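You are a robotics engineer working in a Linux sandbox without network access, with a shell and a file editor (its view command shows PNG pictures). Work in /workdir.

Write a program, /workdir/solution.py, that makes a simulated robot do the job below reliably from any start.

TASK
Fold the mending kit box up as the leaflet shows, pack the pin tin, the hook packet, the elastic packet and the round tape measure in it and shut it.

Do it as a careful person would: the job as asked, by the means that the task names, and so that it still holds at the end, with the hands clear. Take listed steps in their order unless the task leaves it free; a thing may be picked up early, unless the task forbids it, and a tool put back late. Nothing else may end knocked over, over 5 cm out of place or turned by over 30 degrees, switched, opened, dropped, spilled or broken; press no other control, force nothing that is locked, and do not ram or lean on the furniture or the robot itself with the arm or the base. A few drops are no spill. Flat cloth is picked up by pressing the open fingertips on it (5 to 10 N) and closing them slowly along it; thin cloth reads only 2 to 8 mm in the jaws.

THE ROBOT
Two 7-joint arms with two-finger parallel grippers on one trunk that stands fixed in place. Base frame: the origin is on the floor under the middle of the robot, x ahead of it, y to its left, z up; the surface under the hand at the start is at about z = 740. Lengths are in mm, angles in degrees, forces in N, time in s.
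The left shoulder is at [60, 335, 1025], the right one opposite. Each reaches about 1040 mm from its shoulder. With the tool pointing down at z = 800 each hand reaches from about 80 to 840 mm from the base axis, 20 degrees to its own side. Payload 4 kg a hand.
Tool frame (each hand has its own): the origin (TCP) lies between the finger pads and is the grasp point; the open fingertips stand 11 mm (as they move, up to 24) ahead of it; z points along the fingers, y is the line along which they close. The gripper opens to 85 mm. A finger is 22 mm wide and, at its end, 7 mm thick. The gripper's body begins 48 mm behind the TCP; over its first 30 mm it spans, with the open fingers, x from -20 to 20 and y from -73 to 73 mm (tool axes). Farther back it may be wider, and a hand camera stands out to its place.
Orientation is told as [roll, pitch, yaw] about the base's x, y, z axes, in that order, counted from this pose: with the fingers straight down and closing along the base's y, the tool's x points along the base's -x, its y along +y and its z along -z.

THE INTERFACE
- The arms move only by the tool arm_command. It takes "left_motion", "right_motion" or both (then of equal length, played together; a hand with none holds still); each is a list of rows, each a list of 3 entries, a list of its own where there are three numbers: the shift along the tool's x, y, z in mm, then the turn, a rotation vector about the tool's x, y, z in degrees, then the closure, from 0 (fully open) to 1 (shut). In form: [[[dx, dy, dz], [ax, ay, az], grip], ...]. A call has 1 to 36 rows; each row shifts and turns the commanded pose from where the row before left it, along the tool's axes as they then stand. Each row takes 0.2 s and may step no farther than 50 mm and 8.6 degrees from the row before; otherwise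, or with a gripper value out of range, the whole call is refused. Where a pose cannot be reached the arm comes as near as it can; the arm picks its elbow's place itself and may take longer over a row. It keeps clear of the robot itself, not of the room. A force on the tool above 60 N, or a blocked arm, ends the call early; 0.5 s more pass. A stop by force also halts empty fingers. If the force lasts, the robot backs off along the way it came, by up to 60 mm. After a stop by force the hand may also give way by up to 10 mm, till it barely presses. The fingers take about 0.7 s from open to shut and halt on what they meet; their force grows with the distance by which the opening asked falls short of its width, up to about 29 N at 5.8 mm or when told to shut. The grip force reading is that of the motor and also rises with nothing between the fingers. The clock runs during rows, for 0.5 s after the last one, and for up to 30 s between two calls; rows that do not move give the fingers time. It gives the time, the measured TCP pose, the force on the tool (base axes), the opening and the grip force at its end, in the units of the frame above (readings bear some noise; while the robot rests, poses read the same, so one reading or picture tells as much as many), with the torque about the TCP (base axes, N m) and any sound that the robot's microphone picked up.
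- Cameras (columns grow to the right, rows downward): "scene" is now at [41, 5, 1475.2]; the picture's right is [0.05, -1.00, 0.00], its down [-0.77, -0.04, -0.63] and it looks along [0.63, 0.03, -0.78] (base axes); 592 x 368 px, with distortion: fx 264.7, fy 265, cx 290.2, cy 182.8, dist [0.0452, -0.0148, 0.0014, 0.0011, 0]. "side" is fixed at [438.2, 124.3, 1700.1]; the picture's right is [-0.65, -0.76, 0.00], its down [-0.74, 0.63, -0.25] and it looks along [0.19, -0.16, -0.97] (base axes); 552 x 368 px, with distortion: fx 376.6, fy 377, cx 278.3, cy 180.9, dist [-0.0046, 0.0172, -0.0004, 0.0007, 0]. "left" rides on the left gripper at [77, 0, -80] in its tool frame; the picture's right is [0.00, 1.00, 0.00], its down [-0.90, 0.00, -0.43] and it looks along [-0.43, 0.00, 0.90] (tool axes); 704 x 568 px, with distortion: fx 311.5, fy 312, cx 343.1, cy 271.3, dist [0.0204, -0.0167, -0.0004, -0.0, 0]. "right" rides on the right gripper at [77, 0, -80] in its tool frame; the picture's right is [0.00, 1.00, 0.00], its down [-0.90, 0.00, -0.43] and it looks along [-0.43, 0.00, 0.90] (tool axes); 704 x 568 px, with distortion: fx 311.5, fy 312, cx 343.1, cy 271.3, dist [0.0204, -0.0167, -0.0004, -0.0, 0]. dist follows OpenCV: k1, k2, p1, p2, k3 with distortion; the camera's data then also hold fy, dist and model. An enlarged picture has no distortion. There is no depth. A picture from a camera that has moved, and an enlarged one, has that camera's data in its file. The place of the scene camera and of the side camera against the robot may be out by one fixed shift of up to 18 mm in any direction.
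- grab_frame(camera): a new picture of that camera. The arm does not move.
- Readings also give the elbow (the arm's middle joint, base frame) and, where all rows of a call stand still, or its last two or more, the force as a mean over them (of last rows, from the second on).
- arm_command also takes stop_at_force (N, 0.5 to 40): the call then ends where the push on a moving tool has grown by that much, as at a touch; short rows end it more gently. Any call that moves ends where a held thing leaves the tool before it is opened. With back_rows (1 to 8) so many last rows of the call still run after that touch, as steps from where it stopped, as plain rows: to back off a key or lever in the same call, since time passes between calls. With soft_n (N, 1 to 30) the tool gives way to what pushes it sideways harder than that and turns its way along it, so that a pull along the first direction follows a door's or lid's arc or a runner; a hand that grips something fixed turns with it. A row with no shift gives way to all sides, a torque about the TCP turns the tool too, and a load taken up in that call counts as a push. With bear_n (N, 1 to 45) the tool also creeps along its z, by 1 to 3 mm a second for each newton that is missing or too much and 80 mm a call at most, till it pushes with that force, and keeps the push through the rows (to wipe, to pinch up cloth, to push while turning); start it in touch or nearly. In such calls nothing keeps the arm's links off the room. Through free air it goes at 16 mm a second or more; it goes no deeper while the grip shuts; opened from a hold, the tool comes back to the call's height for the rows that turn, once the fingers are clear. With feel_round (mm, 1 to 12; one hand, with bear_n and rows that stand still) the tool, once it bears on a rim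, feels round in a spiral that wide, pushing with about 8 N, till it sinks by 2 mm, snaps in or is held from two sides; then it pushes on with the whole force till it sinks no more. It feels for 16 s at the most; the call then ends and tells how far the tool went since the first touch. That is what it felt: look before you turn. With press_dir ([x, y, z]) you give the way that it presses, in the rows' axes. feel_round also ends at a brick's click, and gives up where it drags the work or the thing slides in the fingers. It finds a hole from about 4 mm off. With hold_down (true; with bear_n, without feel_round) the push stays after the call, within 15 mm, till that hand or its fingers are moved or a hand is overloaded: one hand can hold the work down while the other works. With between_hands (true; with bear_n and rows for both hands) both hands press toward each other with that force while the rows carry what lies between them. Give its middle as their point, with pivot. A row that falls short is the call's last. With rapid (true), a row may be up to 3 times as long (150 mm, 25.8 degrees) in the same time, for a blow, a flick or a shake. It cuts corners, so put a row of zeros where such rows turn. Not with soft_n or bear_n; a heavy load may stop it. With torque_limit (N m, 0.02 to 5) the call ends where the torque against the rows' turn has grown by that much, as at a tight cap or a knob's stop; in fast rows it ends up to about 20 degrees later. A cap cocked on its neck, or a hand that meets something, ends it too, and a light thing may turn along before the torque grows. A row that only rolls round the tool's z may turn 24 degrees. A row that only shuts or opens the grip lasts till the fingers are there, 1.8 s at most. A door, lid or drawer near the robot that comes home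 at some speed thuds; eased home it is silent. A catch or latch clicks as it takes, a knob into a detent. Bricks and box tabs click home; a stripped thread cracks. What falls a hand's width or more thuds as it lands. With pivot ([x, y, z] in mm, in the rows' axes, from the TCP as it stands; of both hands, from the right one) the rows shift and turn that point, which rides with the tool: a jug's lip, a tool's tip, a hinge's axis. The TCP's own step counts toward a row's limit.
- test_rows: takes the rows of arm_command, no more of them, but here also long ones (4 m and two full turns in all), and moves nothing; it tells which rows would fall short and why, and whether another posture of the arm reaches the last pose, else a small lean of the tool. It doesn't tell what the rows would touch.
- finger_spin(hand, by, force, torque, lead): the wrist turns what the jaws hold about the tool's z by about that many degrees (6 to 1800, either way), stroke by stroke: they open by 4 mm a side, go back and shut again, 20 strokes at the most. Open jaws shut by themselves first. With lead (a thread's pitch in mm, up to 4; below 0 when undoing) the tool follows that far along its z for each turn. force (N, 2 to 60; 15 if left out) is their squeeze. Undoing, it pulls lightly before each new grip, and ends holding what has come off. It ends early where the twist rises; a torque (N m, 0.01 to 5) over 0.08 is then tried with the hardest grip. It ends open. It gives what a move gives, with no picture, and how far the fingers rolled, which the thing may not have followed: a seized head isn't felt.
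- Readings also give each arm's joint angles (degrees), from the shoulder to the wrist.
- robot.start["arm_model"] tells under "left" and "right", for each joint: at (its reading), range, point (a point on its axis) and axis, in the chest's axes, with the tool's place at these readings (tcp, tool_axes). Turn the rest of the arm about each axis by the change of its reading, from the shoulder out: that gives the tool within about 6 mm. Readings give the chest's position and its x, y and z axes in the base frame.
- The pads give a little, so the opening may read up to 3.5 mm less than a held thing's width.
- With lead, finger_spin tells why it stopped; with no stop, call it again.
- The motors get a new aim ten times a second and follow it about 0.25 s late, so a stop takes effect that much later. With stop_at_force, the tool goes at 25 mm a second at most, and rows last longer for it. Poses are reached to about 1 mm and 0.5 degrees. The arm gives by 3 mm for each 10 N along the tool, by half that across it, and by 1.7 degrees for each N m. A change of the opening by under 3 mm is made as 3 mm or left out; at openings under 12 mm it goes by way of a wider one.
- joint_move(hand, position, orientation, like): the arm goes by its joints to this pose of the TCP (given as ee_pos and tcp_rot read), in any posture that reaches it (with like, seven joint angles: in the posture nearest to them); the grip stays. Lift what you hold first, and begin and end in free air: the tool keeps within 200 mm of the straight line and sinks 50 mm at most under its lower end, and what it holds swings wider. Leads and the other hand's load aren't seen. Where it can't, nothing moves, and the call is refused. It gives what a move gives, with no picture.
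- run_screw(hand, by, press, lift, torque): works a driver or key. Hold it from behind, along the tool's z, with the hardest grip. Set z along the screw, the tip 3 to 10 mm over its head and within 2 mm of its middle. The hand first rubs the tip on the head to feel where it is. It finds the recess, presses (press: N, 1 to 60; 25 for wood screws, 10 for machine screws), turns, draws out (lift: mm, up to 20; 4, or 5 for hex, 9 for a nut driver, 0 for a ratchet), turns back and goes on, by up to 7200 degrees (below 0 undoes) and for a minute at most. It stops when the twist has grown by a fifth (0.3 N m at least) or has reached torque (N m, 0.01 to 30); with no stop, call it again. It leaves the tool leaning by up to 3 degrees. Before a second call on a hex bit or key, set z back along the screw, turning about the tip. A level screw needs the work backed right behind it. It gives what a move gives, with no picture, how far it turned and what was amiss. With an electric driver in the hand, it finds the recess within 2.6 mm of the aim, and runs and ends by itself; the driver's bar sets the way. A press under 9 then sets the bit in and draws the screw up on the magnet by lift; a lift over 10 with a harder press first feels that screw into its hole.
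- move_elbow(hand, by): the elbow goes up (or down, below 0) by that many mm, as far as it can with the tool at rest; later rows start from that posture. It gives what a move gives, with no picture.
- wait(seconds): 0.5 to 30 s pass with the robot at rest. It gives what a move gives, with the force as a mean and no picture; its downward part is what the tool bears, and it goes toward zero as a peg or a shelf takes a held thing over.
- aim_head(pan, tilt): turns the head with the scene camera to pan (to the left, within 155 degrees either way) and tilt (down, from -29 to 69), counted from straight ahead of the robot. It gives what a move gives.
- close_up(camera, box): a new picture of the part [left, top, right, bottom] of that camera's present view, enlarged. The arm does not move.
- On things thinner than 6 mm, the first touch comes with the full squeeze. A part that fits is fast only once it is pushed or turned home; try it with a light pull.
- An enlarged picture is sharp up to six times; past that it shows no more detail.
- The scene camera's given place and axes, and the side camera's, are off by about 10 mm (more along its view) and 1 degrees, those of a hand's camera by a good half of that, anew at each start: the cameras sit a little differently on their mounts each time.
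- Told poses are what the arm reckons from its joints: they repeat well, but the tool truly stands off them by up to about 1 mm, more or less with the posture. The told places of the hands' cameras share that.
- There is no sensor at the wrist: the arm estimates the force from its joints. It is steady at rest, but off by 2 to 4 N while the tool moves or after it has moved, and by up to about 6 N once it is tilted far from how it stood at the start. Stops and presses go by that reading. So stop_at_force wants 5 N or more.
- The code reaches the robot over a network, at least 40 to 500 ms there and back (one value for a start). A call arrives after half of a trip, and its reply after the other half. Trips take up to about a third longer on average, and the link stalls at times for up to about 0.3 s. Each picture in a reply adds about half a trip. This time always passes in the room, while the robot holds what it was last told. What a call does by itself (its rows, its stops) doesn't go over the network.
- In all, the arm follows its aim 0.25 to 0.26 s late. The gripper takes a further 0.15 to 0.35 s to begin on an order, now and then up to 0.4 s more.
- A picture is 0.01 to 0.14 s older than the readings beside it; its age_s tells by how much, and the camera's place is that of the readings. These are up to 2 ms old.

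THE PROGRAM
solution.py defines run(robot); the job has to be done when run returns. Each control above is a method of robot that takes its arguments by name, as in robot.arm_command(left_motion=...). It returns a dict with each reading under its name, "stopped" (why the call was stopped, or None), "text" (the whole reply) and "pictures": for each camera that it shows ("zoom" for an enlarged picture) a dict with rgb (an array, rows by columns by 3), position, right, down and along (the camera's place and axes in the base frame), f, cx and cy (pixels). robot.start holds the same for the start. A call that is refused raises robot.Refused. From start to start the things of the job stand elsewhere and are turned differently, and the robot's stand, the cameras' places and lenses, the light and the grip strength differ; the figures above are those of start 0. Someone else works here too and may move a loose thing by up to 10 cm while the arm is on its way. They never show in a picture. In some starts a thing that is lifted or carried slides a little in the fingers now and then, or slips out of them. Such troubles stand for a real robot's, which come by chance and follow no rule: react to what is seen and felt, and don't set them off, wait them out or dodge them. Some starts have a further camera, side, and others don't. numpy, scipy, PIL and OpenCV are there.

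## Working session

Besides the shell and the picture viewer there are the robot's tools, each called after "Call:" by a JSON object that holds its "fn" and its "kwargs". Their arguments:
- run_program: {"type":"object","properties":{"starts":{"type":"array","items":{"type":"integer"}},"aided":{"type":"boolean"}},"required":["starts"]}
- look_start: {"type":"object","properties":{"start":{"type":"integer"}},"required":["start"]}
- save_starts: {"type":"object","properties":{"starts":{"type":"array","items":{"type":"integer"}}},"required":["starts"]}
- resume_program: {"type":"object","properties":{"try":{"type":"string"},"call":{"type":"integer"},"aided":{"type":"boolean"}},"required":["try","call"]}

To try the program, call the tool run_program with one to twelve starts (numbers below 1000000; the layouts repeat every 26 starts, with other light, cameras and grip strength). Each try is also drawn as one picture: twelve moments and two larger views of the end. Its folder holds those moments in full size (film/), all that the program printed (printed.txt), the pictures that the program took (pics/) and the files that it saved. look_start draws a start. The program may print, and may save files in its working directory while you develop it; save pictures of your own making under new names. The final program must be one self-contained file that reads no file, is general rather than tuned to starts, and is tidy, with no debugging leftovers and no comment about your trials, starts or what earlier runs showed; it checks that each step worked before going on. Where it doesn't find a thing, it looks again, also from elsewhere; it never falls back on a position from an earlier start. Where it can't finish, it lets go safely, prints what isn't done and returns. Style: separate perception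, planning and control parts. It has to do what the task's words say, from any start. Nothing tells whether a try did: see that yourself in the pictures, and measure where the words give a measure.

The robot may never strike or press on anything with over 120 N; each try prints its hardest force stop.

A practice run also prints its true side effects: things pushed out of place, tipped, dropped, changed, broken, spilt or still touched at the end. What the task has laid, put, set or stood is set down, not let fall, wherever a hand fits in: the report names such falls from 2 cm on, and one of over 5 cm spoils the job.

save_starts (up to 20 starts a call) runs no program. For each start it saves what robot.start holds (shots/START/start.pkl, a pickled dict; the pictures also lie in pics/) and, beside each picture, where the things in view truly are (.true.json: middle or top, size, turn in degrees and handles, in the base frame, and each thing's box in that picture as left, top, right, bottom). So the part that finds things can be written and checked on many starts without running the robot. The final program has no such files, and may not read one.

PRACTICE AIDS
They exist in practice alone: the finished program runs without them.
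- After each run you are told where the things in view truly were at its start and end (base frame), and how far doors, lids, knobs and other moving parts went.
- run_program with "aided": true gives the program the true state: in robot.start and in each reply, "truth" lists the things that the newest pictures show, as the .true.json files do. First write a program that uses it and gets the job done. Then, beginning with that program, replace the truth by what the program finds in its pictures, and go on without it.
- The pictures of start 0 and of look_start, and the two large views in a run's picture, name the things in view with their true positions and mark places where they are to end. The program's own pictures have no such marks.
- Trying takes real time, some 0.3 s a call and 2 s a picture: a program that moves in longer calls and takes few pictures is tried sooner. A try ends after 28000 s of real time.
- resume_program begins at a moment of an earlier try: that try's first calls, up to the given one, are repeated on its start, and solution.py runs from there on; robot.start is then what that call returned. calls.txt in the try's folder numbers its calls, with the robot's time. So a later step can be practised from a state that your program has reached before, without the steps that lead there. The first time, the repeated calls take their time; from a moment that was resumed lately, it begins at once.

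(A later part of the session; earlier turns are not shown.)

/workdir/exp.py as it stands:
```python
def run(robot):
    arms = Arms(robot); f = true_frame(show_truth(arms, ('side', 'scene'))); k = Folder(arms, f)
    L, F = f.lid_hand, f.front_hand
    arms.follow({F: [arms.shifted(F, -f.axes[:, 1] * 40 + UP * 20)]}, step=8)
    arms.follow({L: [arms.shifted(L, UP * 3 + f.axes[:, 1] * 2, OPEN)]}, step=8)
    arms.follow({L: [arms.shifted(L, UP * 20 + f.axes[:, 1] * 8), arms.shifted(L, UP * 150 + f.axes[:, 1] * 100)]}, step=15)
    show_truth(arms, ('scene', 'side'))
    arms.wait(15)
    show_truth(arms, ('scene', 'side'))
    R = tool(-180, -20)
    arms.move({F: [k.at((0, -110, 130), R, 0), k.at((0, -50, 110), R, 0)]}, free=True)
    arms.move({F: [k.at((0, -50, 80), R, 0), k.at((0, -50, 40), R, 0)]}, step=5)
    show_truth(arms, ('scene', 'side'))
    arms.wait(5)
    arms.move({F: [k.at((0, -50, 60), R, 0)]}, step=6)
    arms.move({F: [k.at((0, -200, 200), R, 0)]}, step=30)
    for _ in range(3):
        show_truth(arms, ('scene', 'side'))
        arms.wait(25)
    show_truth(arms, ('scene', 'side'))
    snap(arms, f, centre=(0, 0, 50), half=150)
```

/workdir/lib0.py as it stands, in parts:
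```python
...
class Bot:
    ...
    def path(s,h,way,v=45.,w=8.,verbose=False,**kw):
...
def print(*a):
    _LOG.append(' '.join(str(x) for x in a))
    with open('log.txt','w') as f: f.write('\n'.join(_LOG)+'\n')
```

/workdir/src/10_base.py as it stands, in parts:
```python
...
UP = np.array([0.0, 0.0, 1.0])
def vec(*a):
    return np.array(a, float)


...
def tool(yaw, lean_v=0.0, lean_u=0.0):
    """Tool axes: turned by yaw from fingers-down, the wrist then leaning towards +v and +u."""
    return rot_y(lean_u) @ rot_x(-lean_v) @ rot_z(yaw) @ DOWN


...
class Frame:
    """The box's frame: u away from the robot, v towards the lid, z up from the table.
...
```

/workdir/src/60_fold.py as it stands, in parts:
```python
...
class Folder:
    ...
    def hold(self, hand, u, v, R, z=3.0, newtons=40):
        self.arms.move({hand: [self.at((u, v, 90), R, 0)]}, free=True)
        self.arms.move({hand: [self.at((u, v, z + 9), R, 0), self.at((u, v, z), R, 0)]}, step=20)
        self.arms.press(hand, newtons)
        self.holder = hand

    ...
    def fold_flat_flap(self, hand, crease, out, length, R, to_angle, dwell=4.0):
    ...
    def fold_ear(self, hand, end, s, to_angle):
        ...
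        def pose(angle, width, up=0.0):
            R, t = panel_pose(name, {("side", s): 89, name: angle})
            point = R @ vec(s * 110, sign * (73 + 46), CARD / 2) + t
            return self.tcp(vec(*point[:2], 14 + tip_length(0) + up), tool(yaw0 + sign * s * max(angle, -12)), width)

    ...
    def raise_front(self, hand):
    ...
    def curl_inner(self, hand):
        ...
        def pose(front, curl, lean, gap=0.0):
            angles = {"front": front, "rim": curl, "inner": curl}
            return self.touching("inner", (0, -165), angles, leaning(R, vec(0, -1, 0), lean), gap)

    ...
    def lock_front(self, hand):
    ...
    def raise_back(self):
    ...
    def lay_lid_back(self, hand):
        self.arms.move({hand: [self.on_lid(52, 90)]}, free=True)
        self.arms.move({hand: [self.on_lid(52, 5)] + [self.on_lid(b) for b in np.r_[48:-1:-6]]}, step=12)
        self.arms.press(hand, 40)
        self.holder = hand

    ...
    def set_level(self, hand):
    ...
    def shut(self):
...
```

```bash
cd /workdir
cat > tmp/reach.py <<'EOF'
import sys; sys.path.insert(0,'/workdir')
import numpy as np, kin
src=''.join(open(f'/workdir/src/{n}').read() for n in ('10_base.py','20_model.py','50_arms.py','60_fold.py'))
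exec(src)
def show_truth(*a,**k): pass
def snap(*a,**k): pass
class Mock:
    def __init__(s): s.rec=[]; s.pos={};s.rot={};s.width={}; s.tag=''
    def move(s,ways,**k):
        for h,w in ways.items():
            for p,R,x in w: s.rec.append((s.tag,h,p,R)); s.pos[h],s.rot[h],s.width[h]=p,R,x
    def shifted(s,h,by,width=None): return s.pos[h]+by,s.rot[h],s.width[h] if width is None else width
    def force(s,h):
        class A:
            def __matmul__(a,b): return 10
        return A()
    def press(s,h,n,side=0): s.rec.append((s.tag,h,s.pos[h]-UP*30,s.rot[h]))
    def make_good(s,*a): pass
    def wait(s,*a): pass
    def let_up(s,*a): pass
a=Mock(); f=Frame(0,0,0,1,0); k=Folder(a,f); L,F='left','right'
def T(t): a.tag=t
T('hold');k.hold(L,0,60,tool(90,40))
for s in(-1,1): T(f'side{s}');k.fold_flat_flap(F,(86.5*s,12),(s,0),48.5,tool(-90,-40),160)
for s in(-1,1): T(f'fear{s}');k.fold_ear(F,'front',s,153)
T('hold2');k.hold(L,0,30,tool(90,40))
T('raise');k.raise_front(F);T('curl');k.curl_inner(F);T('lock');k.lock_front(F)
for s in(-1,1): T(f'bear{s}');k.fold_ear(L,'back',s,150)
T('back');k.raise_back();T('lay');k.lay_lid_back(F)
for s in(-1,1): T(f'wing{s}');k.fold_flat_flap(L,(82*s,213),(s,0),41,tool(90,35),158)
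T('flap');k.fold_flat_flap(L,(0,268.6),(0,1),40,tool(180),97)
T('level');k.set_level(F);T('shut');k.shut()
SH={'left':vec(60,335,1025),'right':vec(60,-335,1025)}
def check(x,y,yaw):
    fr=Frame(x,y,yaw,1,740); w={}
    for t,h,p,R in a.rec:
        P,Q=fr.pose(p,R); W=P-Q[:,2]*309.5; d=np.linalg.norm(W-SH[h]); w.setdefault(t,[]).append(d)
    return w
if __name__=='__main__':
    w=check(545,-30,0); print({t:(int(min(v)),int(max(v))) for t,v in w.items()})
    for yaw in (-15,0,15):
        print('yaw',yaw)
        for x in (500,520,540,560,580):
            print(x,*['%4d:%3d %-6s'%(y,*max((max(v),t) for t,v in check(x,y,yaw).items())) for y in (-150,-100,-60,-20,20,60)])
    fr=Frame(545,-40,0,1,740); q={'left':None,'right':None}; q['left']=[-10,25,-10,85,0,70,90]; q['right']=[10,25,10,85,0,70,-90]
    out={}
    for t,h,p,R in a.rec:
        P,Q=fr.pose(p,R); q[h],e,er,pts=kin.ik(h,P,Q,q[h],it=25)
        out.setdefault((t,h),[]).append(np.r_[q[h],e,er,pts[5][0],pts[3][2]])
    for key,v in out.items():
        v=np.array(v); print(key,'q4',v[:,3].min().round(),v[:,3].max().round(),'q6',v[:,5].min().round(),v[:,5].max().round(),'q7',v[:,6].min().round(),v[:,6].max().round(),'err',v[:,7].max().round(),v[:,8].max().round(),'wrist x',v[:,9].max().round())
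EOF
python3 tmp/reach.py
```

```text
{'hold': (495, 499), 'side-1': (334, 497), 'side1': (497, 668), 'fear-1': (424, 513), 'fear1': (574, 640), 'hold2': (501, 506), 'raise': (486, 519), 'curl': (486, 528), 'lock': (485, 550), 'bear-1': (454, 543), 'bear1': (599, 660), 'back': (492, 576), 'lay': (516, 551), 'wing-1': (317, 551), 'wing1': (551, 653), 'flap': (487, 551), 'level': (515, 578), 'shut': (488, 554)}
yaw -15
500 -150:719 wing1  -100:710 wing1   -60:706 wing1   -20:703 wing1    20:703 wing1    60:718 back  
520 -150:739 wing1  -100:730 wing1   -60:726 wing1   -20:723 wing1    20:723 wing1    60:735 back  
540 -150:758 wing1  -100:750 wing1   -60:745 wing1   -20:743 wing1    20:743 wing1    60:752 back  
560 -150:778 wing1  -100:770 wing1   -60:765 wing1   -20:763 wing1    20:763 wing1    60:769 back  
580 -150:798 wing1  -100:790 wing1   -60:785 wing1   -20:783 wing1    20:783 wing1    60:787 back  
yaw 0
500 -150:679 bear1  -100:652 bear1   -60:633 bear1   -20:626 side1    20:635 side1    60:647 side1 
520 -150:694 bear1  -100:669 bear1   -60:650 bear1   -20:645 side1    20:654 side1    60:666 side1 
540 -150:711 bear1  -100:686 bear1   -60:668 bear1   -20:665 side1    20:674 side1    60:685 side1 
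560 -150:728 bear1  -100:703 bear1   -60:686 bear1   -20:684 side1    20:693 side1    60:704 side1 
580 -150:745 bear1  -100:721 bear1   -60:704 bear1   -20:704 side1    20:713 side1    60:723 side1 
yaw 15
500 -150:661 bear1  -100:662 side1   -60:669 side1   -20:679 side1    20:690 side1    60:704 side1 
520 -150:676 side1  -100:682 side1   -60:689 side1   -20:698 side1    20:709 side1    60:723 side1 
540 -150:696 side1  -100:702 side1   -60:708 side1   -20:717 side1    20:728 side1    60:741 side1 
560 -150:716 side1  -100:721 side1   -60:728 side1   -20:737 side1    20:748 side1    60:760 side1 
580 -150:736 side1  -100:741 side1   -60:748 side1   -20:756 side1    20:767 side1    60:779 side1 
('hold', 'left') q4 95.0 96.0 q6 24.0 35.0 q7 101.0 112.0 err 0.0 0.0 wrist x 545.0
('side-1', 'left') q4 95.0 95.0 q6 24.0 24.0 q7 113.0 113.0 err 0.0 0.0 wrist x 545.0
('side-1', 'right') q4 110.0 128.0 q6 -27.0 14.0 q7 34.0 49.0 err 0.0 0.0 wrist x 474.0
('side1', 'left') q4 95.0 95.0 q6 24.0 24.0 q7 114.0 114.0 err 0.0 0.0 wrist x 545.0
('side1', 'right') q4 50.0 80.0 q6 41.0 71.0 q7 57.0 91.0 err 0.0 0.0 wrist x 718.0
('fear-1', 'right') q4 93.0 111.0 q6 56.0 110.0 q7 174.0 175.0 err 1.0 158.0 wrist x 504.0
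('fear1', 'right') q4 59.0 78.0 q6 54.0 100.0 q7 -99.0 49.0 err 0.0 0.0 wrist x 658.0
('hold2', 'left') q4 93.0 94.0 q6 24.0 35.0 q7 102.0 115.0 err 0.0 0.0 wrist x 545.0
('raise', 'left') q4 94.0 94.0 q6 24.0 24.0 q7 115.0 115.0 err 0.0 0.0 wrist x 545.0
('raise', 'right') q4 91.0 98.0 q6 33.0 50.0 q7 -36.0 22.0 err 0.0 0.0 wrist x 545.0
('curl', 'right') q4 87.0 98.0 q6 39.0 55.0 q7 -5.0 36.0 err 0.0 0.0 wrist x 545.0
('lock', 'right') q4 86.0 98.0 q6 40.0 50.0 q7 -12.0 40.0 err 0.0 0.0 wrist x 545.0
('bear-1', 'left') q4 84.0 103.0 q6 54.0 106.0 q7 174.0 175.0 err 1.0 155.0 wrist x 504.0
('bear1', 'left') q4 50.0 70.0 q6 58.0 98.0 q7 -102.0 48.0 err 0.0 0.0 wrist x 658.0
('back', 'left') q4 77.0 96.0 q6 39.0 77.0 q7 74.0 117.0 err 0.0 0.0 wrist x 545.0
('back', 'right') q4 85.0 95.0 q6 39.0 55.0 q7 -15.0 5.0 err 0.0 0.0 wrist x 545.0
('lay', 'right') q4 85.0 92.0 q6 20.0 35.0 q7 81.0 90.0 err 0.0 0.0 wrist x 545.0
('wing-1', 'right') q4 85.0 85.0 q6 20.0 20.0 q7 90.0 90.0 err 0.0 0.0 wrist x 545.0
('wing-1', 'left') q4 113.0 130.0 q6 -10.0 25.0 q7 102.0 126.0 err 0.0 0.0 wrist x 468.0
('wing1', 'right') q4 85.0 85.0 q6 20.0 20.0 q7 91.0 91.0 err 0.0 0.0 wrist x 545.0
('wing1', 'left') q4 55.0 81.0 q6 49.0 82.0 q7 95.0 114.0 err 0.0 0.0 wrist x 713.0
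('flap', 'right') q4 85.0 85.0 q6 20.0 20.0 q7 92.0 92.0 err 0.0 0.0 wrist x 545.0
('flap', 'left') q4 95.0 99.0 q6 40.0 53.0 q7 12.0 31.0 err 0.0 0.0 wrist x 545.0
('level', 'right') q4 79.0 93.0 q6 42.0 58.0 q7 69.0 85.0 err 0.0 0.0 wrist x 545.0
('shut', 'right') q4 93.0 97.0 q6 63.0 72.0 q7 54.0 64.0 err 0.0 0.0 wrist x 545.0
('shut', 'left') q4 83.0 98.0 q6 43.0 82.0 q7 -6.0 61.0 err 0.0 0.0 wrist x 545.0
```

```bash
cd /workdir && ls && wc -l src/*.py && cat mk.sh lg.sh
```

```text
exp.py
kin.py
lg.sh
lib0.py
mk.sh
pics
runs
shots
solution.py
src
start0
tmp
   95 src/10_base.py
   55 src/20_model.py
  122 src/50_arms.py
  271 src/60_fold.py
   41 src/dev.py
  584 total
#!/bin/bash
# mk.sh exp.py : development build
cd /workdir; cat src/[0-9]*.py src/dev.py $1 > solution.py; python3 -c "import solution"
#!/bin/bash
R=$(ls -d /workdir/runs/* | tail -1); echo $R; cat $R/log.txt | sed "s/left /l./g; s/right /r./g; s/front ear/fe/g; s/back ear/be/g; s/ wall//g; s/[\x27,]/ /g; s/ : /:/g; s/  */ /g" | cut -c1-${1:-220}
```

```bash
cd /workdir && cat src/10_base.py src/20_model.py src/50_arms.py
```

```text
import numpy as np
import cv2
from scipy.spatial.transform import Rotation

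# ---------------------------------------------------------------- geometry
DOWN = np.diag([-1.0, 1.0, -1.0])
UP = np.array([0.0, 0.0, 1.0])


def vec(*a):
    return np.array(a, float)


def turn(axis, deg):
    axis = np.asarray(axis, float)
    return Rotation.from_rotvec(axis / np.linalg.norm(axis) * np.radians(deg)).as_matrix()


def rot_x(deg):
    return turn((1, 0, 0), deg)


def rot_y(deg):
    return turn((0, 1, 0), deg)


def rot_z(deg):
    return turn((0, 0, 1), deg)


def rotvec(R):
    return np.degrees(Rotation.from_matrix(R).as_rotvec())


def from_rotvec(deg):
    return Rotation.from_rotvec(np.radians(deg)).as_matrix()


def from_rpy(rpy):
    return Rotation.from_euler("xyz", rpy, degrees=True).as_matrix() @ DOWN


def sind(deg):
    return np.sin(np.radians(deg))


def cosd(deg):
    return np.cos(np.radians(deg))


def wrap(deg, span=360.0):
    return (deg + span / 2) % span - span / 2


def tool(yaw, lean_v=0.0, lean_u=0.0):
    """Tool axes: turned by yaw from fingers-down, the wrist then leaning towards +v and +u."""
    return rot_y(lean_u) @ rot_x(-lean_v) @ rot_z(yaw) @ DOWN


def tip_length(width):
    """How far the fingertips stand ahead of the TCP at this opening."""
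    return np.sqrt(57.5 ** 2 - (width / 2 - 5.7) ** 2) - 32.8


def pad_corner(R, width, side):
    """Offset from the TCP of the lowest point of the face of the pad that lies towards `side`."""
    x, y, z = R.T
    sign = np.sign(y @ side) if width > 0 else 0.0
    lean = abs(x[2]) / np.hypot(x[2], z[2])
    across = -np.sign(x[2]) * (9.0 * min(1.0, lean / 0.1) + 2.0 * lean)
    ahead = tip_length(width) - 2.0 + 2.0 * np.sqrt(1 - lean ** 2)
    return x * across + y * sign * width / 2 + z * ahead


class Frame:
    """The box's frame: u away from the robot, v towards the lid, z up from the table.

    With the lid on the right this frame is left-handed, so that one plan serves both ways round.
    """

    def __init__(self, x, y, yaw, side, z):
        self.x, self.y, self.yaw, self.side, self.z = x, y, yaw, side, z
        self.axes = rot_z(yaw) @ np.diag([1.0, side, 1.0])
        self.origin = vec(x, y, z)
        self.lid_hand, self.front_hand = ("left", "right") if side > 0 else ("right", "left")

    def point(self, p):
        return self.origin + np.asarray(p, float) @ self.axes.T

    def local(self, p):
        return (np.asarray(p, float) - self.origin) @ self.axes

    def pose(self, p, R):
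        return self.point(p), self.axes @ R @ np.diag([1.0, self.side, 1.0])

# ---------------------------------------------------------------- the blank
CARD = 3.0
NEAR, FAR = -1, 1


def both_sides(half):
    """A symmetric outline from its half with u > 0."""
    return half + [(-u, v) for u, v in reversed(half)]


def blank_panels():
    """name: (parent, a point on the crease, the direction away from the crease, the outline), lying flat."""
    panels = {
        "floor": (None, (0, 0), (0, 1), both_sides([(86.5, -76.5), (86.5, 76.5)])),
        "front": ("floor", (0, -76.5), (0, -1), both_sides([(86.5, -125.5), (86.5, -76.5)])),
        "rim": ("front", (0, -125.5), (0, -1), both_sides([(82, -132.2), (82, -125.5)])),
        "inner": ("rim", (0, -132.2), (0, -1),
                  both_sides([(31, -178), (33, -181), (60, -181), (62, -178), (79, -178), (82, -132.2)])),
        "back": ("floor", (0, 76.5), (0, 1), both_sides([(86.5, 76.5), (86.5, 125.5)])),
        "lid": ("back", (0, 125.5), (0, 1), both_sides([(82, 125.5), (82, 268.6)])),
        "flap": ("lid", (0, 268.6), (0, 1), both_sides([(77, 268.6), (66, 308.6)])),
    }
    for s in (NEAR, FAR):
        def mirrored(points):
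            return [(s * u, v) for u, v in points[::s]]
        panels["side", s] = ("floor", (s * 86.5, 0), (s, 0), mirrored([(86.5, -73), (135, -73), (135, 73), (86.5, 73)]))
        panels["front ear", s] = (("side", s), (s * 110, -73), (0, -1),
                                  mirrored([(88, -132), (123, -132), (132.5, -112), (132.5, -73), (88, -73)]))
        panels["back ear", s] = (("side", s), (s * 110, 73), (0, 1),
                                 mirrored([(89, 73), (133, 73), (133, 108), (123.5, 128), (89, 128)]))
        panels["wing", s] = ("lid", (s * 82, 197), (s, 0),
                             mirrored([(82, 131), (97, 137), (109, 147), (118, 160), (123, 175), (123, 244), (82, 260)]))
    return panels


PANELS = blank_panels()


def panel_pose(name, angles):
    """Rotation and shift that take a point of the flat blank to its place with the creases at these angles."""
    parent, point, out, _ = PANELS[name]
    if parent is None:
        return np.eye(3), np.zeros(3)
    R0, t0 = panel_pose(parent, angles)
    R = turn((out[1], -out[0], 0), angles.get(name, 0.0))
    pivot = vec(*point, CARD / 2)
    return R0 @ R, R0 @ (pivot - R @ pivot) + t0


def outer_face(name, spot, angles):
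    """Where a spot of a panel's outer face is, and the face's normal."""
    R, t = panel_pose(name, angles)
    return R @ vec(*spot, 0) + t, -R[:, 2]



# ---------------------------------------------------------------- control: the arms
HANDS = ("left", "right")
OPEN = 85.2


class Trouble(Exception):
    """A step did not come out as it should."""


def split_turn(hand, R):
    """The tool's lean (a rotation vector) and its yaw, unwrapped to the range of this hand's wrist."""
    z = R[:, 2]
    axis = np.cross(-UP, z)
    size = np.linalg.norm(axis)
    lean = axis / size * np.degrees(np.arctan2(size, -z[2])) if size > 1e-9 else np.zeros(3)
    flat = from_rotvec(lean).T @ R @ DOWN
    middle = 120.0 if hand == "left" else -120.0
    return lean, middle + wrap(np.degrees(np.arctan2(flat[1, 0], flat[0, 0])) - middle)


class Arms:
    """Moves the hands through absolute poses and keeps track of what was commanded."""

    def __init__(self, robot):
        self.robot = robot
        self.reading = robot.start
        self.pos, self.rot = {}, {}
        self.width = {h: min(OPEN, max(0.0, robot.start[h + "_gripper_width"])) for h in HANDS}
        for hand in HANDS:
            self.adopt(hand)

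    def measured(self, hand):
        return vec(*self.reading[hand + "_ee_pos"]), from_rpy(self.reading[hand + "_tcp_rot"])

    def force(self, hand):
        return vec(*self.reading[hand + "_ft_force"])

    def opening(self, hand):
        return self.reading[hand + "_gripper_width"]

    def adopt(self, hand):
        self.pos[hand], self.rot[hand] = self.measured(hand)

    def _steps(self, hand, way, step, swing):
        p0, R0, w0 = self.pos[hand], self.rot[hand], self.width[hand]
        steps = []
        for p, R, w in way:
            (lean0, yaw0), (lean, yaw) = split_turn(hand, R0), split_turn(hand, R)
            angle = np.linalg.norm(lean - lean0) * 0.6 + np.hypot(np.linalg.norm(lean - lean0) * 0.4, yaw - yaw0)
            n = max(1, int(np.ceil(max(np.linalg.norm(p - p0) / step, angle / swing))))
            for t in np.arange(1, n + 1) / n:
                steps.append((p0 + (p - p0) * t,
                              from_rotvec(lean0 + (lean - lean0) * t) @ rot_z(yaw0 + (yaw - yaw0) * t) @ DOWN,
                              w0 + (w - w0) * t))
            p0, R0, w0 = p, R, w
        return steps

    def _row(self, hand, p, R, width):
        before = self.rot[hand]
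        row = [(before.T @ (p - self.pos[hand])).tolist(), rotvec(before.T @ R).tolist(),
               float(np.clip(1 - width / OPEN, 0, 1))]
        self.pos[hand], self.rot[hand], self.width[hand] = p, R, width
        return row

    def follow(self, ways, step=40.0, swing=7.5, still=0, **options):
        """Takes each hand through its list of (position, axes, opening). Gives why it stopped, or None."""
        steps = {h: self._steps(h, way, step, swing) for h, way in ways.items()}
        count = max(map(len, steps.values())) + still
        for first in range(0, count, 36):
            rows = {h + "_motion": [self._row(h, *s[min(i, len(s) - 1)]) for i in range(first, min(first + 36, count))]
                    for h, s in steps.items()}
            self.reading = self.robot.arm_command(**rows, **options)
            log_move(self, ways)
            why = self.reading["stopped"]
            short = [line for line in self.reading["text"].split("\n") if "out of reach" in line]
            if why or short:
                for hand in HANDS if why else ways:
                    self.adopt(hand)
                return why or short[0]
        return None

    def move(self, ways, free=False, **options):
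        """As follow, but a stop is trouble. After a move that ends in free air the tracked pose is trued up."""
        why = self.follow(ways, **options)
        if why:
            raise Trouble(why)
        if free:
            for hand in ways:
                p, R = self.measured(hand)
                if np.linalg.norm(p - self.pos[hand]) > 1.5 or np.linalg.norm(rotvec(R.T @ self.rot[hand])) > 0.7:
                    self.adopt(hand)

    def shifted(self, hand, by, width=None):
        return self.pos[hand] + by, self.rot[hand], self.width[hand] if width is None else width

    def make_good(self, hand, limit):
        """Pushes on by as much as the arm has given way, so that the tool gets to where it was sent."""
        goal = self.pos[hand]
        for _ in range(3):
            lag = goal - self.measured(hand)[0]
            spare = limit - np.linalg.norm(self.force(hand))
            if np.linalg.norm(lag) < 1.2 or spare < 2:
                return
            self.move({hand: [self.shifted(hand, lag * min(1.2, spare / 2 / np.linalg.norm(lag)))]}, step=4)

    def wait(self, seconds):
        self.reading = self.robot.wait(seconds=seconds)

    def press(self, hand, newtons, sideways=(0, 0, 0)):
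        """Has a hand that touches push down with this force, and sideways with that one."""
        want = UP * newtons - np.asarray(sideways, float)
        for _ in range(4):
            missing = want - self.force(hand)
            if np.abs(missing).max() < 3:
                return
            self.move({hand: [self.shifted(hand, -missing / (3.0, 3.0, 1.7))]}, step=6)

    def let_up(self, hand):
        """Takes the push off evenly, so that the fingertips do not drag what they stand on."""
        p, _ = self.measured(hand)
        self.move({hand: [(p, self.rot[hand], self.width[hand])]}, step=6)
```

```bash
cd /workdir && cat src/60_fold.py src/dev.py
```

```text
# ---------------------------------------------------------------- planning
def leaning(R, towards, deg):
    """These tool axes with the wrist leaning further towards a level direction."""
    return turn(np.cross(UP, towards), deg) @ R


def fingertip_against(point, normal, R):
    """TCP at which the shut fingertips touch a face at this point."""
    x, y, z = R.T
    stand_off = 7 * abs(normal @ x) + 6.5 * abs(normal @ y) + 4 * np.hypot(normal @ x, normal @ z)
    return point + normal * stand_off - z * (tip_length(0) - 4)


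def pad_against(point, normal, R, width, side):
    """TCP at which the tip of the pad that lies towards `side` touches a face at this point."""
    x, y, z = R.T
    stand_off = 9 * abs(normal @ x) + 1.25 * abs(normal @ y) + 2.0
    return point + normal * stand_off - z * (tip_length(width) - 2) - y * np.sign(y @ side) * (width / 2 + 3.25)


def on_flap(radius, angle):
    """(Outwards from the crease, up from the table) of a point of the outer face of a flap at this angle."""
    return radius * cosd(angle) + 1.5 * sind(angle), 1.5 + radius * sind(angle) - 1.5 * cosd(angle)


class Folder:
    def __init__(self, arms, frame):
        self.arms, self.frame = arms, frame

    def tcp(self, point, R, width):
        return (*self.frame.pose(point, R), width)

    def at(self, point, R, width, side=(0, 0, 0)):
        """The pose that puts the lowest edge of a pad at this point of the box's frame."""
        return self.tcp(np.asarray(point, float) - pad_corner(R, width, vec(*side)), R, width)

    def touching(self, name, spot, angles, R, gap=0.0):
        point, normal = outer_face(name, spot, angles)
        return self.tcp(fingertip_against(point + normal * gap, normal, R), R, 0)

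    def pad(self, crease, out, R):
        """Gives poses of the outer pad from (outwards from a crease, up from the table, lean outwards, opening)."""
        crease, out = vec(*crease, 0), vec(*out, 0)
        return lambda o, z, lean, width=OPEN: self.at(crease + out * o + UP * z, leaning(R, out, lean), width, out)

    def hold(self, hand, u, v, R, z=3.0, newtons=40):
        self.arms.move({hand: [self.at((u, v, 90), R, 0)]}, free=True)
        self.arms.move({hand: [self.at((u, v, z + 9), R, 0), self.at((u, v, z), R, 0)]}, step=20)
        self.arms.press(hand, newtons)
        self.holder = hand

    def pry(self, hand, pose, out, length, angle=40, bite=10.0):
        arms = self.arms
        out = self.frame.axes @ vec(*out, 0)
        arms.press(self.holder, 40, out * 6)
        arms.move({hand: [pose(length + 8, 80, 3)]}, free=True)
        for attempt in range(3):
            arms.move({hand: [pose(length + 8, 8, 3)]}, free=True)
            z = -2.0 - 1.5 * out[0]
            arms.move({hand: [pose(length + 5, z, 3), pose(length - bite, z, 3)]}, step=5)
            arms.move({hand: [pose(*(vec(*on_flap(length - bite, a)) + (0, z + 1)), 3) for a in np.arange(0, angle + 1, 4)]})
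            held = arms.force(hand) @ out > 4.5
            show_truth(arms)
            arms.move({hand: [pose(*on_flap(length + 10, angle), 3), pose(length + 12, 12, 3)]}, step=8, free=True)
            if held:
                return

    def fold_flat_flap(self, hand, crease, out, length, R, to_angle, dwell=4.0):
        arms, pose = self.arms, self.pad(crease, out, R)
        self.pry(hand, pose, out, length)
        r = length - 9
        arc = [pose(*on_flap(r, a), np.interp(a, [10, 40, 110], [14, 22, 8]), np.interp(a, [40, 120], [OPEN, 30]))
               for a in np.r_[10:to_angle:10, to_angle]]
        arms.move({hand: [pose(length + 4, 1.5, 10), pose(r, 1.5, 14)] + arc}, step=8)
        arms.make_good(hand, 38)
        arms.wait(dwell)
        show_truth(arms)
        back = [pose(*on_flap(r, a), 8, 30) for a in np.r_[to_angle - 15:0.58 * to_angle - 10:-15]]
        arms.move({hand: back + [pose(max(12, on_flap(length + 6, 0.58 * to_angle - 10)[0]), length + 25, 8, 30)]}, step=15, free=True)

    def fold_ear(self, hand, end, s, to_angle):
        name, sign = (end + " ear", s), (1 if end == "back" else -1)
        yaw0 = sign * (180 - 90 * s)

        def pose(angle, width, up=0.0):
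            R, t = panel_pose(name, {("side", s): 89, name: angle})
            point = R @ vec(s * 110, sign * (73 + 46), CARD / 2) + t
            return self.tcp(vec(*point[:2], 14 + tip_length(0) + up), tool(yaw0 + sign * s * max(angle, -12)), width)

        arms = self.arms
        arms.move({hand: [pose(-35, 44, 55)]}, free=True)
        arms.move({hand: [pose(-35, 44)]}, step=15)
        arms.move({hand: [pose(-35, 0)]})
        arms.move({hand: [pose(a, 0) for a in np.r_[-26:to_angle:7, to_angle]]})
        arms.wait(5)
        show_truth(arms)
        arms.move({hand: [pose(a, 0) for a in np.r_[to_angle:88:-7, 88]]})
        arms.move({hand: [pose(88, 24)]})
        arms.move({hand: [pose(88, 24, 55)]}, step=20, free=True)

    def raise_front(self, hand):
        arms, R = self.arms, tool(-180)
        pose = self.pad((0, -129), (0, -1), R)
        self.pry(hand, pose, (0, -1), 49, angle=48)
        way = [pose(55, 2.5, 25), pose(38, 2.5, 25)]
        for f in np.r_[5:86:10]:
            point, _ = outer_face("inner", (0, -162), {"front": f, "rim": 5, "inner": 8})
            way.append(pose(-129 - point[1], point[2], np.interp(f, [5, 45], [25, 40])))
        arms.move({hand: way}, step=10)
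        show_truth(arms)
        arms.move({hand: [pose(30, 75, 45), pose(95, 60, 45)]}, step=15, free=True)
        arms.move({hand: [arms.shifted(hand, 0, 0)]})
        show_truth(arms)

    def curl_inner(self, hand):
        arms, R = self.arms, tool(-180)

        def pose(front, curl, lean, gap=0.0):
            angles = {"front": front, "rim": curl, "inner": curl}
            return self.touching("inner", (0, -165), angles, leaning(R, vec(0, -1, 0), lean), gap)

        p, R1, _ = pose(25, 6, 60, 6)
        arms.move({hand: [(p - self.frame.axes[:, 1] * 50, R1, 0), (p, R1, 0)]}, step=15, free=True)
        way = [pose(f, 6, np.interp(f, [25, 60], [60, 45])) for f in np.r_[25:91:8.1]]
        way += [pose(90, c, np.interp(c, [20, 60], [45, 15])) for c in np.r_[12:73:6]]
        arms.move({hand: way[:15]}, step=10)
        show_truth(arms)
        arms.move({hand: way[15:]}, step=10)
        arms.wait(5)
        show_truth(arms)
        snap(arms, self.frame)
        p, R1, _ = pose(60, 35, 40, 25)
        arms.move({hand: way[:14:-1] + [(p, R1, 0)]}, step=15, free=True)
        show_truth(arms)
        arms.move({hand: [self.pad((0, -76.5), (0, -1), R)(100, 70, 45)]}, step=15, free=True)

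    def lock_front(self, hand):
        arms = self.arms
        pose = self.pad((0, -76.5), (0, -1), tool(-180))
        arms.move({hand: [pose(85, 18, 45), pose(*on_flap(37, 25), 45)]}, step=15, free=True)
        arms.move({hand: [pose(*on_flap(37, a), 45) for a in np.r_[30:91:7.5]] + [pose(-2, 38, 45)]})
        arms.move({hand: [pose(-2, 38, 45, 50)]}, step=2)
        arms.move({hand: [pose(-1, 38, 20, 44), pose(0, 33, 0, 38), pose(0.5, 5, 0, 38)]}, step=5, swing=4)
        for width in (30, 24, 18, 12):
            arms.move({hand: [pose(0.5, 4, 0, width)]}, still=3)
        p, R, _ = pose(1.5, 4, 0, 10)
        arms.move({hand: [(p, R, 0)]}, still=3)
        show_truth(arms)

    def grip_front(self, hand):
        def pose(z, width):
            return self.tcp(vec(0, -73.2, z + tip_length(0)), tool(-180), width)
        self.arms.move({hand: [pose(75, 34)]}, free=True)
        self.arms.move({hand: [pose(18, 34)]}, step=15)
        self.arms.move({hand: [pose(18, 0)]})

    def let_go(self, hand):
        self.arms.move({hand: [self.arms.shifted(hand, 0, 34)]})
        self.arms.move({hand: [self.arms.shifted(hand, UP * 70)]}, step=20, free=True)



    def raise_back(self):
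        arms, frame = self.arms, self.frame
        lid_hand, front_hand = frame.lid_hand, frame.front_hand
        R = tool(90, 60)
        arms.move({lid_hand: [self.at((0, 345, 130), R, 0)]}, free=True)
        self.grip_front(front_hand)
        p0, R0, width = arms.shifted(front_hand, 0)
        pivot, axis = frame.point((0, -78, 0)), frame.axes[:, 0] * frame.side

        def tipped(angle):
            Q = turn(axis, angle)
            return pivot + Q @ (p0 - pivot) + UP * angle * 0.1, Q @ R0, width

        def behind_lid(back):
            return self.touching("lid", (0, 240), {"back": back, "lid": back * 0.12}, tool(90, np.interp(back, [25, 90], [60, 40])))

        arms.move({front_hand: [tipped(a) for a in (4, 8, 12, 15)]})
        arms.move({lid_hand: [self.at((0, 335, 12), R, 0), self.at((0, 250, 12), R, 0)]}, step=20, free=True)
        arms.move({front_hand: [tipped(a) for a in (12, 8, 4, 0)]})
        arms.move({lid_hand: [behind_lid(b) for b in np.r_[10:91:5]]}, step=15)
        arms.wait(3)
        show_truth(arms, ('scene',))
        arms.move({lid_hand: [behind_lid(b) for b in np.r_[85:24:-10]] + [self.at((0, 345, 70), R, 0), self.at((0, 380, 200), R, 0)]}, step=20, free=True)
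        self.let_go(front_hand)

    def on_lid(self, back, gap=0.0):
        R = tool(-90, -40)
        point, normal = outer_face("lid", (0, 165), {"back": back})
        return self.tcp(fingertip_against(point - normal * (CARD + gap), -normal, R), R, 0)

    def lay_lid_back(self, hand):
        self.arms.move({hand: [self.on_lid(52, 90)]}, free=True)
        self.arms.move({hand: [self.on_lid(52, 5)] + [self.on_lid(b) for b in np.r_[48:-1:-6]]}, step=12)
        self.arms.press(hand, 40)
        self.holder = hand

    def release_lid(self, hand):
        self.arms.let_up(hand)
        self.arms.move({hand: [self.on_lid(b) for b in np.r_[6:55:6]] + [self.on_lid(54, 100)]}, step=12, free=True)

    def set_level(self, hand):
        R = tool(-90, -15)

        def on_rim(tilt, gap=0.0):
            return self.at(vec(0, 76.5, 0) + rot_x(-tilt) @ vec(0, -76.5 - 80, 52 + gap), R, 0)

        self.arms.move({hand: [on_rim(48, 10)]}, free=True)
        self.arms.move({hand: [on_rim(a) for a in np.r_[48:-1:-6]]}, step=12)
        show_truth(self.arms, ('side', 'scene'))
        self.arms.move({hand: [on_rim(0, 15), on_rim(0, 90)]}, step=25, free=True)

    def shut(self):
        arms, frame = self.arms, self.frame
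        lid_hand, front_hand = frame.lid_hand, frame.front_hand
        RF, wide = tool(-180, -62), 80.0

        def at_front(gap, up=0.0):
            return self.tcp(fingertip_against(vec(0, -78 - gap, 36 + up), vec(0, -1, 0), RF), RF, 0)

        def at_flap(lid, flap, r, gap=0.0):
            return self.touching("flap", (0, 268.6 + r), {"back": 90, "lid": lid, "flap": flap}, RF, gap)

        def behind_lid(back, lid, h, lean, gap=0.0):
            R = tool(180, lean)
            point, normal = outer_face("lid", (0, 125.5 + h), {"back": back, "lid": lid})
            return pad_against(point + normal * gap, normal, R, wide, vec(0, -1, 0)), R

        def astride(lid, gap=0.0):
            lean = 35 - (lid - 64) * 0.68
            p, R = behind_lid(90, lid, 70, lean)
            behind = pad_against(vec(0, 76.5 + gap, 0), vec(0, 1, 0), R, wide, vec(0, 1, 0))
            along = vec(0, -sind(lid), cosd(lid))
            return self.tcp(p + along * (behind[1] - p[1]) / along[1], R, wide)

        def sweep(*a):
            return self.tcp(*behind_lid(*a), wide)

        arms.move({front_hand: [at_front(30, 100)]}, free=True)
        arms.move({front_hand: [at_front(30), at_front(0.5)]}, step=20, free=True)
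        p, R, _ = sweep(30, 0, 115, 60, 5)
        out = frame.axes[:, 1] * 70
        arms.move({lid_hand: [(p + out + UP * 150, R, wide)]}, free=True)
        arms.move({lid_hand: [(p + out, R, wide), (p, R, wide)]}, step=25, free=True)
        arms.move({lid_hand: [sweep(b, (b - 35) * 0.2, 115, np.interp(b, [35, 90], [60, 45])) for b in np.r_[35:91:5]]
                   + [sweep(90, a, 115, np.interp(a, [11, 45], [45, 38])) for a in np.r_[15:46:5]]}, step=15)
        show_truth(arms, ('scene', 'side'))
        arms.move({lid_hand: [sweep(90, 50, 95, 37), astride(56, 14), astride(64, 10), astride(64)]}, step=6)
        show_truth(arms, ('scene', 'side'))
        snap(arms, frame, centre=(0, 0, 50), half=170)
        p, R, _ = at_flap(64, 45, 30, 12)
        out = -frame.axes[:, 1] * 45
        arms.move({front_hand: [at_front(50), (p + out, R, 0), (p, R, 0)]}, step=15, free=True)
        show_truth(arms, ('scene', 'side'))
        arms.move({front_hand: [at_flap(64, a, 30) for a in np.r_[45:81:5]]}, step=4)
        show_truth(arms, ('scene', 'side'))
        arms.move({front_hand: [at_flap(64, a, 30, -(a - 80) / 5) for a in np.r_[85:106:5]]}, step=4)
        show_truth(arms, ('scene', 'side'))
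        lids = np.r_[66:79:2]
        arms.move({lid_hand: [astride(a) for a in lids], front_hand: [at_flap(a, 106, np.interp(a, [64, 78], [30, 16]), -5) for a in lids]})
        show_truth(arms, ('scene', 'side'))
        arms.move({lid_hand: [astride(a) for a in (80, 82, 84, 86)]}, still=1)
        show_truth(arms, ('scene', 'side'))
        snap(arms, frame, centre=(0, 0, 50), half=170)
        arms.move({front_hand: [arms.shifted(front_hand, -frame.axes[:, 1] * 30 + UP * 8)]}, step=6)
        show_truth(arms, ('scene', 'side'))
        arms.move({lid_hand: [astride(a) for a in np.r_[88:99:2]]})
        show_truth(arms, ('scene', 'side'))
        arms.move({lid_hand: [arms.shifted(lid_hand, UP * 3, OPEN)]})
        arms.move({lid_hand: [arms.shifted(lid_hand, UP * 20 + frame.axes[:, 1] * 8), arms.shifted(lid_hand, UP * 150 + frame.axes[:, 1] * 100)]}, step=15, free=True)

# ---- development only
_LOG = []
def log(*a):
    _LOG.append(' '.join(str(x) for x in a))
    with open('log.txt', 'w') as f: f.write('\n'.join(_LOG) + '\n')
def log_move(arms, ways):
    r = arms.reading
    extra = [l[:150] for l in r['text'].split('\n') if l.startswith(('left hand','right hand')) or not l.startswith(('left', 'right', 'time', 'chest', 'head', 'stop'))]
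    s = f"t{r['time']:.0f}"
    for h in ways:
        p, R = arms.measured(h)
        s += f" {h[0]} {np.round(p).astype(int).tolist()} e{np.round(p - arms.pos[h], 1).tolist()} F{np.round(arms.force(h)).astype(int).tolist()} w{r[h + '_gripper_width']:.0f}".replace(', ', ',')
    log(s, r['stopped'] or '', extra or '')
def short(n): return n.replace('mending kit box', '').strip() or 'box'
def get_truth(arms, cams=('side',)):
    th = {}
    for c in cams:
        for t in arms.robot.grab_frame(camera=c).get('truth', []): th[short(t['name'])] = t
    return th
def show_truth(arms, cams=('side',)):
    th = get_truth(arms, cams); b = th.get('box', {})
    log('   TRUTH', b.get('centre'), b.get('yaw'), b.get('tilt'), {n: t['now'] for n, t in th.items() if 'now' in t and abs(t['now']) > 1.5})
    return th
PIV = {'box': (0, 0), 'back wall': (0, 76.6), 'front wall': (0, -76.5), 'left side': (-86.5, 0), 'right side': (86.5, 0)}
FLAT = {'lid': (0, 125.6), 'lid flap': (0, 268.6), 'left lid wing': (-82, 197.4), 'right lid wing': (82, 197.4), 'wall top': (0, -125.4), 'inner wall': (0, -132.2)}
def true_frame(th):
    A, B = [], []
    for n, t in th.items():
        p = t.get('pivot', t.get('centre'))
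        if n in PIV or (n in FLAT and p[2] < 743): A.append({**PIV, **FLAT}[n]); B.append(p[:2])
    A, B = np.array(A, float), np.array(B, float); a = A - A.mean(0); b = B - B.mean(0)
    yaw = np.degrees(np.arctan2((a[:, 0] * b[:, 1] - a[:, 1] * b[:, 0]).sum(), (a * b).sum())) if len(A) > 2 else th['box']['yaw']
    o = B.mean(0) - rot_z(yaw)[:2, :2] @ A.mean(0); side = 1 if abs(yaw) < 90 else -1
    return Frame(o[0], o[1], wrap(yaw, 180), side, 740.)
def snap(arms, frame, centre=(0, 0, 20), half=150, cams=('scene',)):
    for cam in cams:
        c = arms.robot.start['pictures'].get(cam) if 0 else arms.robot.grab_frame(camera=cam)['pictures'][cam]
        d = frame.point(centre) - np.array(c['position']); z = d @ c['along']
        x, y, r = c['cx'] + c['f'] * (d @ c['right']) / z, c['cy'] + c['f'] * (d @ c['down']) / z, c['f'] * half / z
        arms.robot.close_up(camera=cam, box=[max(0, x - r), max(0, y - r * .62), x + r, y + r * .62])
```

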